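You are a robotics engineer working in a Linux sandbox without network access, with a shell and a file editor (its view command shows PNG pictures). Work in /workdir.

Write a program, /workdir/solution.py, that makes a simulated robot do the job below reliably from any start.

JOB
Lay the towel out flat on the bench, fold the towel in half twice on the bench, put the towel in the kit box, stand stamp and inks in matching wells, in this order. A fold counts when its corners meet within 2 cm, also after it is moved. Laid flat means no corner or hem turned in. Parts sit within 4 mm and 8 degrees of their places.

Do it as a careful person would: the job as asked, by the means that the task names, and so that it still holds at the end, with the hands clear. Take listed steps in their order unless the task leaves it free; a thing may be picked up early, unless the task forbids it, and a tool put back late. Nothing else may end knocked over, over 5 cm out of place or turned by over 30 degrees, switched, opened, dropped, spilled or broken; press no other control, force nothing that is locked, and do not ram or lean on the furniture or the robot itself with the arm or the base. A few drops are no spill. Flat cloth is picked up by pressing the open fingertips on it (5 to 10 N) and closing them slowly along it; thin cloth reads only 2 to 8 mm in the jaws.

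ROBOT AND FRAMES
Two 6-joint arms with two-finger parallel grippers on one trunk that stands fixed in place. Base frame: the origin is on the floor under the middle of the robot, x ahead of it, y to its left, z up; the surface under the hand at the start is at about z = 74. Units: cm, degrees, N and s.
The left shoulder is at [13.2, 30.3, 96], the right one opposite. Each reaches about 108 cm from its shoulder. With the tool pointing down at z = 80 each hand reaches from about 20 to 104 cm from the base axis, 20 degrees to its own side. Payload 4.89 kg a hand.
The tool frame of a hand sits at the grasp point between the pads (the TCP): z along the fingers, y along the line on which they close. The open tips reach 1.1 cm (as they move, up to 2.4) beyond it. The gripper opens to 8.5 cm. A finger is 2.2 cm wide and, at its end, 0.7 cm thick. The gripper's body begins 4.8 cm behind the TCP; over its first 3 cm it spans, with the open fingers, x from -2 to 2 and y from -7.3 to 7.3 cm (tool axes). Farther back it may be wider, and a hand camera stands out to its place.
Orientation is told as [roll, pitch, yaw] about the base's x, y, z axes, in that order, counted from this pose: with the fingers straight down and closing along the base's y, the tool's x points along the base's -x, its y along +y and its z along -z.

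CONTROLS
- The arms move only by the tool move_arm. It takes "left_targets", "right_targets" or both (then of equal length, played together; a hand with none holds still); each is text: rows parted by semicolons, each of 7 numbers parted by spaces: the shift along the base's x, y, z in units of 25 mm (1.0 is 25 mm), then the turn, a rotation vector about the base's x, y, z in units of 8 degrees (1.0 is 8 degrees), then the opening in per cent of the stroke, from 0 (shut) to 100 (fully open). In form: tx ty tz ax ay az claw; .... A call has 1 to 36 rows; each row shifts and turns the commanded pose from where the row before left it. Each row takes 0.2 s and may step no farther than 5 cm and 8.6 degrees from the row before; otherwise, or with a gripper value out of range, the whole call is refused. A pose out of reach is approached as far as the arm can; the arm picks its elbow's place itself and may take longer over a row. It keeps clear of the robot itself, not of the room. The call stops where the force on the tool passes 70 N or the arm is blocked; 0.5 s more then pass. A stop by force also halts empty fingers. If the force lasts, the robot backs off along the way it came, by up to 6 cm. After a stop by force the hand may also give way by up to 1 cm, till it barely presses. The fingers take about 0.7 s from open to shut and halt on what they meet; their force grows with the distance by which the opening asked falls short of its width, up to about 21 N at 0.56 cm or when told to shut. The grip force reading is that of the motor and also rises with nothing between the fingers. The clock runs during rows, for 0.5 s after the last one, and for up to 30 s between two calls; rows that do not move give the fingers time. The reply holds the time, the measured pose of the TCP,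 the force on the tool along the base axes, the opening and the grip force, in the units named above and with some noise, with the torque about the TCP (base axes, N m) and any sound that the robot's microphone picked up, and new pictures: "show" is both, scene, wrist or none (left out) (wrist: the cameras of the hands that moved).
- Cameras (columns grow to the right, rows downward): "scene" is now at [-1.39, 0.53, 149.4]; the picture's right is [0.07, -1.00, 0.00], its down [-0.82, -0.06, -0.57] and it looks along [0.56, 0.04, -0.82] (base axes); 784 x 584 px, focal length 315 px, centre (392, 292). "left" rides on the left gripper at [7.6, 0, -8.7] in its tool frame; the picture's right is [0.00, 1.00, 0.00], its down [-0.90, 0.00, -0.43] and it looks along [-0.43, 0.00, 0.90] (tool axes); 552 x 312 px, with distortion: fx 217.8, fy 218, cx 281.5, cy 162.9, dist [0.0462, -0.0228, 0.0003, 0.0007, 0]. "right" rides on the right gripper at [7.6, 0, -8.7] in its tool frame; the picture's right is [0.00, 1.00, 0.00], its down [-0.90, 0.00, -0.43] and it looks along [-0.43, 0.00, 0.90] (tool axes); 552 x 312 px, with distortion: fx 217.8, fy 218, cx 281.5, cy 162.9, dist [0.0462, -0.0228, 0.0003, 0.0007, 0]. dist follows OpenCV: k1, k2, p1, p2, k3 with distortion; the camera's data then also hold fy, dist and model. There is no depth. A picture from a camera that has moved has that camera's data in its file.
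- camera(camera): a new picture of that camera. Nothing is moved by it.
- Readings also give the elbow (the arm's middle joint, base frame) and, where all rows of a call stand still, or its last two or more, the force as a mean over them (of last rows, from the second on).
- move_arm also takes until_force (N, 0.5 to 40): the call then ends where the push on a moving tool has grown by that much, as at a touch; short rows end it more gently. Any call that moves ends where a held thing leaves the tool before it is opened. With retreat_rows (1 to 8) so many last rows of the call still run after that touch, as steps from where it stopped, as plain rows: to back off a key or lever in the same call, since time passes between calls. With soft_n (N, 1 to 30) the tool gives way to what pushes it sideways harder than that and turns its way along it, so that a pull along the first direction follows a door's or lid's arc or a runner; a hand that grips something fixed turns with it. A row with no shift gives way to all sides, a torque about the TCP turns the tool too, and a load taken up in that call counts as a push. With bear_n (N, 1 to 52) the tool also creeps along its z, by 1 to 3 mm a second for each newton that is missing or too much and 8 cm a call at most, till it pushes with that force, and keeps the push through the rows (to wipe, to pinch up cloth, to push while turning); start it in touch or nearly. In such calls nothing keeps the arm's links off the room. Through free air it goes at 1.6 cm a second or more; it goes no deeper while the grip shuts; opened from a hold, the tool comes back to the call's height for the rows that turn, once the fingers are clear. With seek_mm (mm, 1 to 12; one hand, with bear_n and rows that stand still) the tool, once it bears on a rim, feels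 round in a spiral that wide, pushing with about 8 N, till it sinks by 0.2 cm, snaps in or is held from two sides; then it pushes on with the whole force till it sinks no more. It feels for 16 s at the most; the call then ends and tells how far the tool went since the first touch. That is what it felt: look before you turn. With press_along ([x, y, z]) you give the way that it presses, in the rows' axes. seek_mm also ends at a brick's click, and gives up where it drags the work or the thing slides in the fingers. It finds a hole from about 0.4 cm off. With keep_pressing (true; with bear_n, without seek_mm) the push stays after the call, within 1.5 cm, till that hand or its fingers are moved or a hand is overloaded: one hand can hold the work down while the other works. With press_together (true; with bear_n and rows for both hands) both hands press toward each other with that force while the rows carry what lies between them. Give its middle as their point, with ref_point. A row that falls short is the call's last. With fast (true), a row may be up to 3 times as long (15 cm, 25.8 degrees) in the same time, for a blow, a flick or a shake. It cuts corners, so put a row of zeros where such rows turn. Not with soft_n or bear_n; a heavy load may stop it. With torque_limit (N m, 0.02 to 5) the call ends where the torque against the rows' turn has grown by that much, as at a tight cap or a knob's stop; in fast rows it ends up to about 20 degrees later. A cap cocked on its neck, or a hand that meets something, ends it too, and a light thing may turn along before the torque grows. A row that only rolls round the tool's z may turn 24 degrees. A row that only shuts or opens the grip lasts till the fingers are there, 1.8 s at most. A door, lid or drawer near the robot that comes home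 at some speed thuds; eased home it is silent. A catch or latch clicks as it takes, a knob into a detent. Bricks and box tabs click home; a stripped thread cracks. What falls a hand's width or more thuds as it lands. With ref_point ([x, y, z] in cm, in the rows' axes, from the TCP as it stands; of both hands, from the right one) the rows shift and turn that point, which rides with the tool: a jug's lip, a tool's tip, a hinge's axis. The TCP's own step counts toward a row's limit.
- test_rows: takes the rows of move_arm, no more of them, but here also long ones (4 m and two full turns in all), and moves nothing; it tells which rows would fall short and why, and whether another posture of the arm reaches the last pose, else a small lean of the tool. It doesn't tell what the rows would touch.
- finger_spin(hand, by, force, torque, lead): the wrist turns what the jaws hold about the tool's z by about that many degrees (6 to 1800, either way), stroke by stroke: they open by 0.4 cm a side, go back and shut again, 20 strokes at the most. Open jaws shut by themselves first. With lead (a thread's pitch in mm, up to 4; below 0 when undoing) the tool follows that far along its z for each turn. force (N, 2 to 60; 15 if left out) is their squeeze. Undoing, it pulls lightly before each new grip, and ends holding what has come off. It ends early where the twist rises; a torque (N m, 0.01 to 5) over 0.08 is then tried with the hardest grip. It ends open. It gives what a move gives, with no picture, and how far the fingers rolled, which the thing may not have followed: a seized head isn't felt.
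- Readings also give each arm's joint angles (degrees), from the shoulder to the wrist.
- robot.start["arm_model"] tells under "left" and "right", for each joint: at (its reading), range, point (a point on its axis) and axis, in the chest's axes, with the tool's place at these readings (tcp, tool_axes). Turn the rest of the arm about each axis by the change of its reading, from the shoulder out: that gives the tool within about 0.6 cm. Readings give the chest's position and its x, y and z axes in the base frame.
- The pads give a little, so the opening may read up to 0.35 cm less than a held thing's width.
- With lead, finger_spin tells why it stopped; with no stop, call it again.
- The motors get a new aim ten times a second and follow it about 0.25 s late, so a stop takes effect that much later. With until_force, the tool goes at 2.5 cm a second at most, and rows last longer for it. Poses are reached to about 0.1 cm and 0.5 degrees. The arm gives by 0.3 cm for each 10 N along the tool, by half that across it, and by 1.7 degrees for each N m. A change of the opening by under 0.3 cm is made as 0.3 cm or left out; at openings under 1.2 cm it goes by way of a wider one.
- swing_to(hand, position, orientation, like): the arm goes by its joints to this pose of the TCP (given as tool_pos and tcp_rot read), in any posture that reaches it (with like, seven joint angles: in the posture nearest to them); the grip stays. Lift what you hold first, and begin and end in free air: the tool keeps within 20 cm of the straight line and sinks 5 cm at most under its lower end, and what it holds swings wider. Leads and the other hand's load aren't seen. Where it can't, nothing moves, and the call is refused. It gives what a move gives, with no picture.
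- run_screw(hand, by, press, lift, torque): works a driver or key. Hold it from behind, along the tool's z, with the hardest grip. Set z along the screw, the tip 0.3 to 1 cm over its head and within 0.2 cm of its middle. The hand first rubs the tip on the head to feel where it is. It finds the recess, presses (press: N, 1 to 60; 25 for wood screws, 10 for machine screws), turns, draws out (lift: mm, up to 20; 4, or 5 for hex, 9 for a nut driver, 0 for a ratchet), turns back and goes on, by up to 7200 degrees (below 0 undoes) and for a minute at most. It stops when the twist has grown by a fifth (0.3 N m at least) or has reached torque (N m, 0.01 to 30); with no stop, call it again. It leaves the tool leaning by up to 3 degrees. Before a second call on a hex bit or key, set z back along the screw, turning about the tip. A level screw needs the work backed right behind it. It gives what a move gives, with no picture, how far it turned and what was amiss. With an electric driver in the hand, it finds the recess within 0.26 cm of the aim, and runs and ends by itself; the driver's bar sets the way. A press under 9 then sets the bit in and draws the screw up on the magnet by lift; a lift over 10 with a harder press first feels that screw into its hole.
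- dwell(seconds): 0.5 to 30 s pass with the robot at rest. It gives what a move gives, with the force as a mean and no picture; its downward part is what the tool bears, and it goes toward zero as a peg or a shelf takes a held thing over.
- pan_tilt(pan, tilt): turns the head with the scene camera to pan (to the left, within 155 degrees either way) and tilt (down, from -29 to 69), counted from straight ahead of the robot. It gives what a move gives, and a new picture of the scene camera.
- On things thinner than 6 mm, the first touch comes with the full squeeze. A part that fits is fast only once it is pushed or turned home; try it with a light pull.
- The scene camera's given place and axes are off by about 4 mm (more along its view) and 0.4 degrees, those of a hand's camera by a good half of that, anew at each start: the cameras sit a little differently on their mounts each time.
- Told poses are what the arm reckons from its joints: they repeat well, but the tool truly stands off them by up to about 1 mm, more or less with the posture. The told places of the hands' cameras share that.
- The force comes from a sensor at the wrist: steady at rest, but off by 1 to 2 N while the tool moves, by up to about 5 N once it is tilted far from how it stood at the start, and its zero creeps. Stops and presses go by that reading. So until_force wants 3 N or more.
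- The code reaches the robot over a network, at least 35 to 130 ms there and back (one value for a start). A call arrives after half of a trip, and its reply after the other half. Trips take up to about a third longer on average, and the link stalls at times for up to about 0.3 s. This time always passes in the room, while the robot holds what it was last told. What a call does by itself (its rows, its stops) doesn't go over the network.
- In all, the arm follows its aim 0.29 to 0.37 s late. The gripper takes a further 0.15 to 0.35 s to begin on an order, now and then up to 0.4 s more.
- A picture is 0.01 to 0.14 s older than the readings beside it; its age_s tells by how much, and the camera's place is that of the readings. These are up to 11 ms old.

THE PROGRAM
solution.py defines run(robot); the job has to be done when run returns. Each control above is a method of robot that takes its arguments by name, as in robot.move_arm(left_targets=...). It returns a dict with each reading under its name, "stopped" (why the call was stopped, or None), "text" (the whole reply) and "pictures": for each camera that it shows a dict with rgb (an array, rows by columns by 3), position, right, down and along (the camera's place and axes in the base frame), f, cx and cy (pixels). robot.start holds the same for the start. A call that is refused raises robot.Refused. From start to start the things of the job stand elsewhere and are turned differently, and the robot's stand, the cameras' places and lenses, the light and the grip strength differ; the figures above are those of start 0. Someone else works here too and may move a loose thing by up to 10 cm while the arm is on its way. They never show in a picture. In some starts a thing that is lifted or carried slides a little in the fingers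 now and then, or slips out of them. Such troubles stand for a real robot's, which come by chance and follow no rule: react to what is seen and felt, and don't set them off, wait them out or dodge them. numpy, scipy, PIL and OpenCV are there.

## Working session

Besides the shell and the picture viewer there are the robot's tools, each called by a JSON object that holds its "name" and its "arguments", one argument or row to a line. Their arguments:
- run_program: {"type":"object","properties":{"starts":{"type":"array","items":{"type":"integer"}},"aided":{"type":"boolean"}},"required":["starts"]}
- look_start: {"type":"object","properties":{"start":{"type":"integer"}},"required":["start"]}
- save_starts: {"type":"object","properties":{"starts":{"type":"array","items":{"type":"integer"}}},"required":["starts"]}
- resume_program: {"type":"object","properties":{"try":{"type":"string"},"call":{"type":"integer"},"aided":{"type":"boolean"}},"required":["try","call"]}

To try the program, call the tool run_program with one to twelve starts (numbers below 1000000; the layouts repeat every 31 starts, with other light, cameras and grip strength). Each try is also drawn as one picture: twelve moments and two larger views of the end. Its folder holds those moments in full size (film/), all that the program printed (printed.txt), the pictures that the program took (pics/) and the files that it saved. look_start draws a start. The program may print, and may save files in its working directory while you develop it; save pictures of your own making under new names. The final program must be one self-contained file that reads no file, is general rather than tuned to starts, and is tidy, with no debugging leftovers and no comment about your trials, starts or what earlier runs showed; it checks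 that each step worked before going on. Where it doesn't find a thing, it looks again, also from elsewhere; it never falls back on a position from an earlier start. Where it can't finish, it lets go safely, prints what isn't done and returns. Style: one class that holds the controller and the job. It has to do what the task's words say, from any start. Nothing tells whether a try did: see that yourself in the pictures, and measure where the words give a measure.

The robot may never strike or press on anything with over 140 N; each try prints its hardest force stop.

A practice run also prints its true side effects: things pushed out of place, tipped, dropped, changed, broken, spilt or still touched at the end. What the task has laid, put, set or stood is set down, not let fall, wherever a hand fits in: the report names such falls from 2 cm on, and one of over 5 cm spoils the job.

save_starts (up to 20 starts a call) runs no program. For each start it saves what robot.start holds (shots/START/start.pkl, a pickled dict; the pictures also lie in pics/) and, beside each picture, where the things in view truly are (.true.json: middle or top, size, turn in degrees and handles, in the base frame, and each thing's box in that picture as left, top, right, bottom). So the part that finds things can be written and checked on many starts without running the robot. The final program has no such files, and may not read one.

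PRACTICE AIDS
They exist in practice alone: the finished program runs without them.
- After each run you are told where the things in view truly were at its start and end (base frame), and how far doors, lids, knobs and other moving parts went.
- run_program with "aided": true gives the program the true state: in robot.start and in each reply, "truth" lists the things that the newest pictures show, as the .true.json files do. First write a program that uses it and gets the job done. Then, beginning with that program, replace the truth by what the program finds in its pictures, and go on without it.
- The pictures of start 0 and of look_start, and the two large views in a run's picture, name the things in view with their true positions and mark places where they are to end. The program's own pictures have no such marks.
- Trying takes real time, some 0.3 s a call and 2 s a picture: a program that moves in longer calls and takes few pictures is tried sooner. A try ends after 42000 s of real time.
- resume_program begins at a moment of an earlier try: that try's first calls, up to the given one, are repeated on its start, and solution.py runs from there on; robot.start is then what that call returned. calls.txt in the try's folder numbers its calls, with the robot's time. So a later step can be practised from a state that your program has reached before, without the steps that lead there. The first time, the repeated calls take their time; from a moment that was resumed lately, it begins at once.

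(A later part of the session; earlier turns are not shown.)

View /workdir/tmp/a.png

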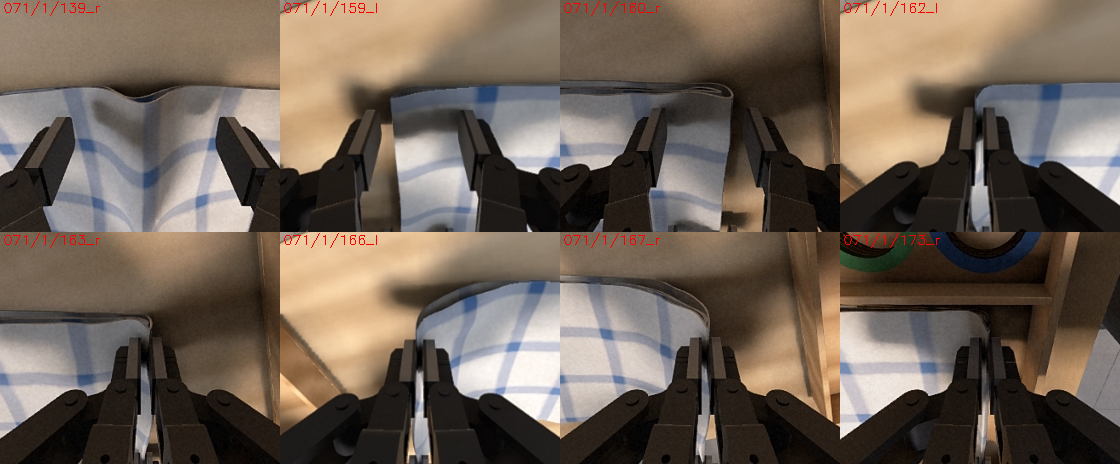

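```bash
cd /workdir && cp -r src tmp/src_071 && python3 - <<'E'
import sys; sys.path.insert(0,'dev')
from ed import *
F='60_fold.py'
sub(F,"holds=holds, berth=berth, turn=turn)","holds=holds, berth=berth)")
sub(F,"        return SimpleNamespace(ahead=plan.berth.heading, right=crease.heading + plan.turn - 90)\n","        return plan.berth.heading\n")
sub('dev/r.py',"h.ahead","h"); s=open('dev/gaps.py').read(); open('dev/gaps.py','w').write(s.replace('h.ahead','h'))
E
cat tmp/fake.py; sed -n 130,215p src/30_survey.py
```

```text
# smoke test of the motion code with a kinematic stand-in for the robot
import sys; sys.path.insert(0,'dev')
from off import *
def shp(j,c,u,L,W):
    v=j.leftward(u); K=[c+a*L/2*u+b*W/2*v for a,b in((1,1),(-1,1),(-1,-1),(1,-1))]
    o=j.evened(np.vstack([np.linspace(K[i],K[(i+1)%4],200)[:-1] for i in range(4)])); g=j.grid_around(c,40,1,74)
    return SimpleNamespace(outline=o,centre=c,area=L*W,cut=np.zeros(len(o),bool),pictures=[],grid=g,weave=np.ones((80,80),complex))
def fake(s):
    j=job(s); j.T=0; j.slack=2; j.low=99; j.W=0.19; j.least={2:.2,4:.25}; j.bites2=(3.4,); j.bites4=(4.,)
    def call(control,**k):
        n=0; R={h:np.array([r.split() for r in k[h+'_targets'].split(';')],float) for h in HANDS if h+'_targets' in k}
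        for h,r in R.items():
            assert len(r)<=36 and np.linalg.norm(r[:,:3],axis=1).max()<=(6 if 'fast' in k else 2) and np.linalg.norm(r[:,3:6],axis=1).max()<=8.6/8,(len(r),r); n=len(r)
        for i in range(n):
            for h,r in R.items():
                j.state[h+'_tool_pos']=j.state[h+'_tool_pos']+2.5*r[i,:3]*(0.7 if 'until_force' in k else 1)
                j.state[h+'_tcp_rot']=(Rotation.from_rotvec(8*r[i,3:6],degrees=True)*Rotation.from_euler('xyz',j.state[h+'_tcp_rot'],degrees=True)).as_euler('xyz',degrees=True)
                j.state[h+'_grip_width']=max(r[i,6]*.085,j.W if 'bear_n' in k and r[0,6]>0 or j.width(h)==j.W else 0)
            rb=j.room_between({h:j.pose(h) for h in HANDS})
            if rb<min(j.low-3,0.5): import traceback; print([f.name for f in traceback.extract_stack()][-7:-2],round(rb,1),j.pose("left"),j.pose("right"))
            j.low=min(j.low,rb)
        j.T+=n*.2+.5; j.state['stopped']=None; return {'stopped':None}
    j.call=call; j.picture=lambda c:None; j.find_box=lambda:None
    j.silhouette=lambda *a:j.shape
    j.towel_near=j.site.centre; j.park(*HANDS)
    return j
if __name__=='__main__':
  import time
  I=lambda v:str(np.round(v).astype(int).tolist()).replace(' ','')
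  for s in map(int,sys.argv[1:]):
    j=fake(s); j.shape=shp(j,j.on_site(0,0),j.site.left,47.3,34.4); o=[]
    j.W=.6; j.holding=lambda:[h for h in HANDS if j.opening[h]==0]; pl=j.plan_lift
    def plan(c,b):
        t=time.time(); p=pl(c,b); H=p.holds
        o.append('\n   %s>%s c%.1f %ds '%(I([*c.middle,c.heading]),I([*p.berth.end,p.berth.heading]),p.cost,time.time()-t)+' '.join(I([H[0][h].turn])+I([x[h].lean for x in H])+I([x[h].tilt/10 for x in H]) for h in HANDS)); return p
    j.plan_lift=plan; t=time.time()
    try:
        h=j.halve(j.shape,j.site.angle,2); j.shape=shp(j,j.towel_near,j.toward(h+90),47.3,17.2)
        h=j.halve(j.inspect(47.3,17.2,2),h+90,4); j.shape=shp(j,j.towel_near,j.toward(h),23.6,17.2); j.box_towel(h,2)
    except RuntimeError as e: o.append(str(e)[4:40]*('hangs' not in str(e)))
    print(s,I(j.site.centre),round(j.T),round(time.time()-t),round(j.low,1),*o,flush=True)
        return SimpleNamespace(along=along, across=across, wells=wells, centre=centre,
                               bay=centre + 3.3 * across)

    def views_over(self, near):
        """Pictures of the bench round a point, by the right hand from one place after another."""
        for aside, distance, yaw in (((0, 0), 40, 90), ((0, -10), 50, 90), ((-6, 4), 46, 45),
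                                     ((6, 10), 54, 90)):
            self.travel({"right": self.viewpoint("right", near + aside, distance, [yaw])})
            yield self.picture("right")

    def find_kit(self, near):
        """Place the box and the pots; the stamp is first looked for amid the pots."""
        for picture in self.views_over(near):
            self.box = self.box or self.box_in(picture, near)
            grid = self.grid_around(near, 32, 0.1, TRAY_Z + POT_HEIGHT)
            for ink in INKS:
                cap = self.round_things(picture, grid, ink, CAP_RADIUS, False)
                if cap is not None:
                    self.parts.setdefault(ink, cap)
            if self.box and len(self.parts) == len(INKS):
                self.parts["stamp"] = np.median(list(self.parts.values()), axis=0)
                return
        raise RuntimeError("the kit box or a pot was not found")

    def find_box(self):
        near = self.box.wells["yellow"]
        for picture in self.views_over(near):
            box = self.box_in(picture, near)
            if box:
                self.box = box
                return
        raise RuntimeError("the kit box was not found")

    def depth_in_box(self, points):
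        axes = np.column_stack([self.box.along, self.box.across])
        return BOX_HALF - np.abs((points[..., :2] - self.box.centre) @ axes).max(axis=-1)

    def depth_in_bay(self, points):
        axes = np.column_stack([self.box.along, self.box.across])
        return (BAY_HALVES - np.abs((points[..., :2] - self.box.bay) @ axes)).min(axis=-1)

    def mark_obstacles(self):
        """Add to the map how far each cell is from the box, the tray and other things."""
        points = self.bench.grid.points[..., :2]
        taken = self.bench.clutter | (self.depth_in_box(points) > 0)
        pots = np.array(list(self.parts.values()))
        axes = np.linalg.svd(pots - pots.mean(axis=0))[2].T
        taken |= ((points @ axes > (pots @ axes).min(axis=0) - [2.8, 3.5])
                  & (points @ axes < (pots @ axes).max(axis=0) + [2.8, 3.5])).all(axis=2)
        self.bench.clear = self.bench.grid.cell * (ndimage.distance_transform_edt(~taken)
                                                   - ndimage.distance_transform_edt(taken))

    def clearance(self, points):
        return self.read(self.bench.grid, self.bench.clear, points)

    def on_bench(self, points):
        return self.read(self.bench.grid, self.bench.inside, points)

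    def elbow_room(self, points):
        """How far a point on the bench is from other things, or from slipping off its edge."""
        return np.minimum(self.clearance(points), self.on_bench(points) + 1.2)

    def footing(self, points):
        """The least room round these points, if they are all on the bench or all in the bay."""
        return max(self.elbow_room(points).min(), self.depth_in_bay(points).min())

    def choose_site(self):
        """The free part of the bench where both hands get at the spread towel best."""
        centres = self.bench.grid.points[::2, ::2, :2].reshape(-1, 2)
        centres = centres[np.minimum(self.clearance(centres), self.on_bench(centres)) > 16]
        if not len(centres):
            raise RuntimeError("there is no room to spread the towel")
        best = None
        for angle in range(-45, 46, 5):
            ahead, left = self.toward(angle), self.toward(angle + 90)
            outline = centres[:, None] + RIM * [TOWEL_LONG, TOWEL_SHORT] @ [left, ahead]
            margins = [self.clearance(outline).min(axis=1) - 1.5,
                       self.on_bench(outline).min(axis=1) - 3.5,
                       self.bench.depth - (outline @ self.bench.back).max(axis=1) - 7.0]
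            for hand in HANDS:
                side = centres + SIDE[hand] * (TOWEL_LONG / 2 - 1) * left
                near, far = (side + way * (TOWEL_SHORT / 2 - 1) * ahead for way in (-1, 1))
                x, y = (near - self.arms[hand].base[:2]).T
                margins += [self.clearance(near) - 4.0, 31 + 29 * SIDE[hand] * np.arctan2(y, x)]
                margins += [0.6 * (103.0 - np.linalg.norm(corner - self.arms[hand].base[:2], axis=1))
                            for corner in (near, far)]
```

```bash
cd /workdir && wc -l src/* && cat src/60_fold.py && cat dev/x.py && cat dev/gaps.py
```

```text
   145 src/00_head.py
   296 src/10_arm.py
   165 src/20_see.py
   224 src/30_survey.py
   193 src/40_towel_see.py
   436 src/50_towel_hold.py
   116 src/55_smooth.py
   203 src/60_fold.py
   190 src/70_parts.py
  1968 total
    # ------------------------------------------------------------------ folding and boxing
    # Both hands pinch up the ends of a crease and lift it, so that the two halves hang side by
    # side.  Drawn along as they come down, the hems trail out evenly and lie on each other.

    def inspect(self, long, short, tolerance):
        """The outline of the folded towel, which has to be a clean rectangle of this size."""
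        shape = self.find_towel(20 + 0.68 * long)
        if min(max(self.misfit(shape, *size)) for size in permutations((long, short))) > tolerance:
            raise RuntimeError("the towel's corners don't meet")
        return shape

    def crease_of(self, shape, heading, share):
        """The line to lift the towel by, at its middle (share 0) or at its leading edge (share 0.5)."""
        corners = self.box_round(shape).corners
        sides = np.roll(corners, -1, axis=0) - corners
        sides = (sides - np.roll(sides, 2, axis=0)) / 2
        heading += self.wrap(self.heading(max(sides, key=np.linalg.norm)) - heading, 90)
        length, width = ((sides @ self.toward(heading + turn)).max() for turn in (0, 90))
        ahead = share * (length - 2 * EDGE_BITE)
        return SimpleNamespace(middle=corners.mean(axis=0) + ahead * self.toward(heading),
                               heading=heading, span=width - 2 * GRIP_INSET,
                               drop=length / 2 + (ahead or -RIDGE_OPENING / 2))

    def halve(self, shape, heading, layers):
        """Fold the towel in half across a heading.  Gives the heading of the crease from the hems.

        For the second fold, the first crease has to be on the right of that heading.
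        """
        crease = self.crease_of(shape, heading, 0.0)
        grasp = self.pinch_ridge if layers == 2 else self.pinch_ruck
        return self.lift_and_lay(crease, self.berths_for(crease, layers), grasp)

    def box_towel(self, heading, tolerance):
        """Lift the folded towel by its last crease into the bay, and see that it lies inside."""
        self.find_box()
        self.mark_obstacles()
        crease = self.crease_of(self.inspect(PAD_LONG, PAD_SHORT, tolerance), heading, 0.5)
        berths = [SimpleNamespace(end=self.box.bay + BAY_REACH * way, heading=self.heading(way),
                                  floor=TRAY_Z, profile=BAY_LANDING, trouble=0.0)
                  for way in (-self.box.along, self.box.along)]
        self.lift_and_lay(crease, berths, self.pinch_edge)
        self.find_box()
        shape = self.inspect(PAD_LONG, PAD_SHORT, tolerance)
        if self.depth_in_bay(shape.outline).min() < -1.0:
            raise RuntimeError("the towel hangs over the wall of the box")

    def berths_for(self, crease, layers):
        """Free places on the bench to lay a crease, where both hands can pinch the towel anew."""
        ends = self.bench.grid.points[::3, ::3, :2].reshape(-1, 2)
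        ends = ends[np.linalg.norm(ends - crease.middle, axis=1) < 45]
        run, berths = crease.drop + DRAG, []
        for turn in range(-180, 180, 15):
            way, along = self.toward(crease.heading + turn), self.toward(crease.heading + turn + 90)
            rim = (RIM * [run + 2, crease.span + 2 * GRIP_INSET] - [run / 2 - 1, 0]) @ [way, along]
            again = ends - (layers == 2) * (crease.drop / 2 - 1) * way
            margins = [self.elbow_room(ends[:, None] + rim).min(axis=1) - 2.5]
            for hand, arm in self.arms.items():
                own = ends + SIDE[hand] * along[1] * crease.span / 2 * along - arm.base[:2]
                spans = np.linalg.norm([own, own - run * way], axis=2)
                margins += [*0.6 * (100 - spans), *0.6 * (spans - 32),
                            0.5 * (92 - np.linalg.norm(again - arm.base[:2], axis=1))]
            trouble = (np.exp(-0.6 * np.array(margins)).sum(axis=0)
                       + np.linalg.norm(ends - run * way - crease.middle, axis=1) / 300
                       + (self.wrap(turn, 180) / (45 * layers)) ** 2)
            best = trouble.argmin()
            berths.append(SimpleNamespace(end=ends[best], again=again[best], heading=crease.heading + turn,
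                                          floor=BENCH_Z, profile=LANDING, trouble=trouble[best]))
        berths = sorted(berths, key=lambda berth: berth.trouble)[:10]
        for berth in berths:
            holds = self.holds_on(SimpleNamespace(middle=berth.again, span=crease.span if layers == 4 else crease.drop - 2,
                                                  heading=berth.heading + 90 * (layers == 2)))
            berth.trouble += self.strain(holds[0]) / 2 if holds else 20
        return sorted(berths, key=lambda berth: berth.trouble)

    @staticmethod
    def strain(hold):
        return sum(grip.cost for grip in hold.values())

    def holds_on(self, crease):
        """The ways for both hands to stand on the ends of a crease, the most upright first."""
        line, holds = np.array([*crease.middle, BENCH_Z + 1.0, crease.heading, 0.0]), []
        for side in (1, -1):
            ways = [[list(self.leanings(hand, SimpleNamespace(offset=side * SIDE[hand] * crease.span / 2,
                                                              turn=turn, pose=None), line))
                     for turn in (-90, 90)] for hand in HANDS]
            holds += [self.cheapest(dict(zip(HANDS, options)), RIDGE_OPENING) for options in product(*ways)]
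        return sorted(filter(None, holds), key=self.strain)

    def leanings(self, hand, grip, line):
        """The ways to hold one end of a line (x, y, z, heading, wished tilt) after the grip's last pose.

        The fingers lean along the line, nearly as they pinched it, and tilt round it.
        """
        way = self.toward(line[3])
        along = self.leftward(way)
        if grip.pose is None:
            before = []
            options = [dict(lean=lean, pinched=lean, tilt=0, cost=(lean / 20) ** 2) for lean in range(-35, 36, 7)]
        else:
            before = [grip.pose]
            options = [dict(lean=grip.pinched + bend, tilt=tilt,
                            cost=(bend / 12) ** 2 + ((tilt - line[4]) / 45) ** 2 + ((tilt - grip.tilt) / 70) ** 2)
                       for bend, tilt in product((0, -9, 9, -18, 18), grip.tilt + np.arange(-30, 31, 10))]
        for option in options:
            upright = self.at(line[:2] + grip.offset * along, line[2], line[3] + grip.turn, option["lean"] * along)
            tilting = self.turn_of(self.at(line, 0.0, 0.0, -option["tilt"] * way))
            pose = self.unwound(hand, self.pose_of(upright[:3], tilting * self.turn_of(upright)))
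            if self.manageable(hand, pose, *before):
                yield self.changed(grip, pose=pose, **option)

    def flight(self, crease, berth, turn):
        """The lines by which a crease rises, turns by this much on its way, and lands on a berth."""
        way, heading = self.toward(berth.heading), crease.heading + turn
        sense = np.sign(way @ self.toward(heading))
        landing = [[*berth.end - (back * crease.drop + more_back) * way,
                    berth.floor + up * crease.drop + more_up, heading, sense * tilt]
                   for back, more_back, up, more_up, tilt in berth.profile]
        count = int(max(abs(turn) / 22, self.gap(crease.middle, landing[0]) / 14)) + 1
        lines = np.linspace([*crease.middle, 0.0, crease.heading, 0.0], landing[0], 4 * count + 1)
        under = lines[:, :2] + np.multiply.outer(np.linspace(-0.5, 0.5, 7) * crease.span, self.toward(lines[:, 3] + 90).T)
        lines[:, 2] = ndimage.maximum_filter1d(self.ground(under, 3.5).max(axis=0), 7) + crease.drop + 2
        return np.vstack([lines[::4], landing])

    def plan_lift(self, crease, berths):
        """The easiest series of holds that takes a crease to one of these berths."""
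        best = SimpleNamespace(cost=np.inf)
        for berth, hold in product(berths, self.holds_on(crease)):
            for turn in sorted(self.wrap(berth.heading - crease.heading + np.array([0, 180])), key=abs):
                holds, cost = [hold], berth.trouble + self.strain(hold) + (turn / 120) ** 2
                for line in self.flight(crease, berth, turn):
                    if cost > best.cost - 0.5 or abs(turn) > 150:
                        break
                    holds.append(self.cheapest({hand: list(self.leanings(hand, grip, line))
                                                for hand, grip in holds[-1].items()}, 1.0))
                    cost += self.strain(holds[-1]) / 3 if holds[-1] else np.inf
                    if not holds[-1]:
                        break
                else:
                    if cost < best.cost:
                        best = SimpleNamespace(cost=cost, holds=holds, berth=berth)
        if best.cost == np.inf:
            raise RuntimeError("the two hands can't carry the towel from where it lies")
        return best

    def lift_and_lay(self, crease, berths, grasp):
        """Pinch up a crease and lay it on a berth.  Gives the heading in which it was laid."""
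        plan = self.plan_lift(crease, berths)
        paths = {hand: np.array([hold[hand].pose for hold in plan.holds]) for hand in HANDS}
        self.travel({hand: self.aside(hand, path[0]) for hand, path in paths.items()}, opening=RIDGE_OPENING)
        self.go({hand: [self.shifted(path[0], z=BENCH_Z + 7)] for hand, path in paths.items()})
        grasp({hand: path[0] for hand, path in paths.items()}, self.toward(crease.heading))
        self.go({hand: [self.shifted(self.pose(hand), z=BENCH_Z + 6)] for hand in HANDS}, step=1.0)
        if min(map(self.width, HANDS)) < FIRM:
            raise RuntimeError("a hand has not got hold of the towel")
        stretch = TAUTNESS / 2 * (paths["left"] - paths["right"]) * [1, 1, 0, 0, 0, 0]
        paths = {hand: path + SIDE[hand] * stretch for hand, path in paths.items()}
        first = 1 - len(plan.berth.profile)
        self.carry({hand: path[1:first] for hand, path in paths.items()}, step=2.0, ease=6)
        self.carry({hand: path[first:] for hand, path in paths.items()}, step=LANDING_STEP, ease=3)
        self.release_ridge()
        self.towel_near = plan.berth.end - (crease.drop / 2 - 1) * self.toward(plan.berth.heading)
        return plan.berth.heading

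    def aside(self, hand, pose):
        """A pose above this one, and well away from the other hand."""
        return self.at(pose[:2] + 12 * self.unit(self.parked(hand)[:2] - self.parked(OTHER[hand])[:2]),
                       BENCH_Z + 13, pose[3], pose[4:6] / 2)

    def pinch_ridge(self, poses, way):
        """Press the open fingertips on the cloth and gather it up between them."""
        self.stand_on(poses, RIDGE_OPENING)
        self.stroke(dict.fromkeys(poses, 0 * way), 0.0, RIDGE_FORCE, (4, 9, 3))

    def stand_on(self, poses, opening):
        self.go({hand: [self.shifted(pose, z=BENCH_Z + z) for z in (5.5, 2.5)] for hand, pose in poses.items()},
                opening=opening)
        self.settle(poses)

    def pinch_edge(self, poses, way):
        """Shut both hands on the standing crease of the folded towel."""
        self.go({hand: [self.shifted(pose, z=BENCH_Z + LIP_GRIP)] for hand, pose in poses.items()}, step=2.0)
        self.set_jaws(HANDS, 0.0)

    def pinch_ruck(self, poses, way):
        """Pinch up both layers of a halved towel.

        At the hems a pinch would take the upper layer only.  So the folded side is lifted first,
        which raises a ruck in both, and the other hand shuts on that.
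        """
        first, second = sorted(HANDS, key=lambda hand: poses[hand][:2] @ self.leftward(way))
        self.pinch_ridge({first: poses[first]}, way)
        self.opening[second] = 8.0
        self.go({first: [self.raised(self.pose(first), RUCK_LIFT)], second: [self.pose(second)]}, step=1.0)
        self.go({second: [self.shifted(poses[second], z=BENCH_Z + RUCK_GRIP)]}, step=2.0)
        self.set_jaws([second], 0.0)

    def release_ridge(self):
        """Open both hands, draw them back along the fingers, and part them."""
        self.set_jaws(HANDS, 1.8)
        poses = {hand: self.pose(hand) for hand in HANDS}
        self.move({hand: [pose - [*5.5 * self.fingers_of(pose), 0, 0, 0], self.aside(hand, pose)]
                   for hand, pose in poses.items()}, step=2.5)


@guarded
def run(j):
    j.survey(); log('>> @site',j.site.centre,j.site.angle)
    for k in range(2):
        j.phase=''; shape=j.lay_flat(); v=[(44,20),(59,-24),(59,-14),(64,-9),(54,-19),(69,-24),(39,15),(49,25),(79,-14),(54,15),(49,-14),(64,-49)]; v=int(np.linalg.norm(v-j.box.centre,axis=1).argmin())+k
        j.slack=(1.2,3.0)[v%2]; globals().update(CLASP_WING=(7.0,8.3)[v//2%2],CREASE_BITES=((2.2,3.0),(3.2,4.0))[(v+1)//2%2]); log('>> FLAT',j.n,'%d,s%s,W%s,b%s'%(j.state['time'],j.slack,CLASP_WING,CREASE_BITES[0]))
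        try:
            j.phase='f1'; j.fold_lengthwise(shape)
            j.phase='f2'; h=j.fold_crosswise(4.5)
            j.phase='bx'; j.box_towel(h,5); log('>> BOXED',j.n,round(j.state['time']))
        except RuntimeError as e:
            log('>> ERR',j.n,str(e)[:100]); j.phase=''; j.put_down()
        j.laid=[]; j.phase=''
        if j.state['time']>400: return
        try:
            shape=j.find_towel()
            if shape.area<.6*TOWEL_AREA: j.fetch(shape)
        except RuntimeError: j.put_down()
class Late(Exception): pass
_ft=Dev.find_towel
def _limited(self,*a):
    if self.state['time']>(760 if self.phase else 520): raise Late()
    return _ft(self,*a)
Dev.find_towel=_limited
Dev.limit=800
Dev.smooth_out=lambda j,s,t:KitJob.smooth_out(j,s,t if j.state['time']<200 else 2.4)

Dev.phase=''; PICS=True
def K_(j,tag):
    j.picture('scene')
    if 'towel' not in j.truth: return
    K=np.array(j.truth['towel']['own_corners']); l,r=j.pose('left')[:2],j.pose('right')[:2]; fr=j.toward(j.plan.berth.heading); m=j.plan.berth.end
    if j.holding(): m=(l+r)/2; n=j.leftward(j.unit(l-r)); e={h:j.plan.holds[-1][h].pose[:2] for h in HANDS}; fr=n*np.sign(j.leftward(e['left']-e['right'])@fr)
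    A=np.array([[*fr,0],[*j.leftward(fr),0],[0,0,1]]); d=lambda a,b:round(float(np.linalg.norm((K[a]-K[b]))),1)
    log('>> K',j.phase+'.'+tag,j.n,str(r1((K-[*m,74.1])@A.T)).replace(' ',''),'|',d(0,3),d(1,2),*([d(0,1),d(2,3),d(0,2),d(1,3)] if d(0,1)<30 else []),'| top',round(j.truth['towel']['top_z']-74,1),'w',*[j.width(h) for h in HANDS])
def after(name,g):
    f=getattr(Dev,name)
    def wrapper(self,*a,**k):
        if name=='plan_lift': t=time.time()
        try: r=f(self,*a,**k)
        except RuntimeError:
            if self.phase and name in('carry',): K_(self,'fail')
            raise
        if self.phase: g(self,r,*a)
        return r
    setattr(Dev,name,wrapper)
I_=lambda v:str(np.round(v).astype(int).tolist()).replace(' ','')
def _plan(j,p,c,b):
    j.plan=p; j.leg=0; H=p.holds
    log('>> PLAN %s>%s c%.1f span %.1f drop %.1f'%(r1([*c.middle,c.heading]),I_([*p.berth.end,p.berth.heading]),p.cost,c.span,c.drop),*[I_([H[0][h].turn])+I_([x[h].lean for x in H])+I_([x[h].tilt/10 for x in H]) for h in HANDS])
after('plan_lift',_plan)
_carry=Dev.carry
def _c2(j,*a,**k):
    if j.phase and j.leg==0: j.leg=1; K_(j,'pin'); j.phase=='bx' and PICS and [j.picture(h) for h in HANDS]
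    return _carry(j,*a,**k)
Dev.carry=_c2
after('carry',lambda j,*a:K_(j,'hang' if j.pose('left')[2]>80 else 'laid'))
def _seen(j,r,*a):
    if hasattr(j,'plan'): K_(j,'see')
after('find_towel',_seen)
def folds(j,shape):
    j.call('pan_tilt',pan=j.heading(j.site.centre+j.box.centre),tilt=48.)
    j.phase='f1'; h=j.halve(shape,j.site.angle,2); shape=j.inspect(TOWEL_LONG,PAD_SHORT,5)
    j.phase='f2'; h=j.halve(shape,h+90,4)
    j.phase='bx'; j.box_towel(h,5); log('>> BOXED',j.n,round(j.state['time']))
_sj=Dev.set_jaws
def _sj2(j,hands,o):
    if j.phase and PICS and o==0: [j.picture(h) for h in hands]
    _sj(j,hands,o)
    if j.phase=='bx' and PICS and o==0: [j.picture(h) for h in hands]
Dev.set_jaws=_sj2
_rr=Dev.release_ridge
def _rr2(j,*a):
    if j.phase=='bx' and PICS: j.picture('right')
    _rr(j,*a)
Dev.release_ridge=_rr2
```

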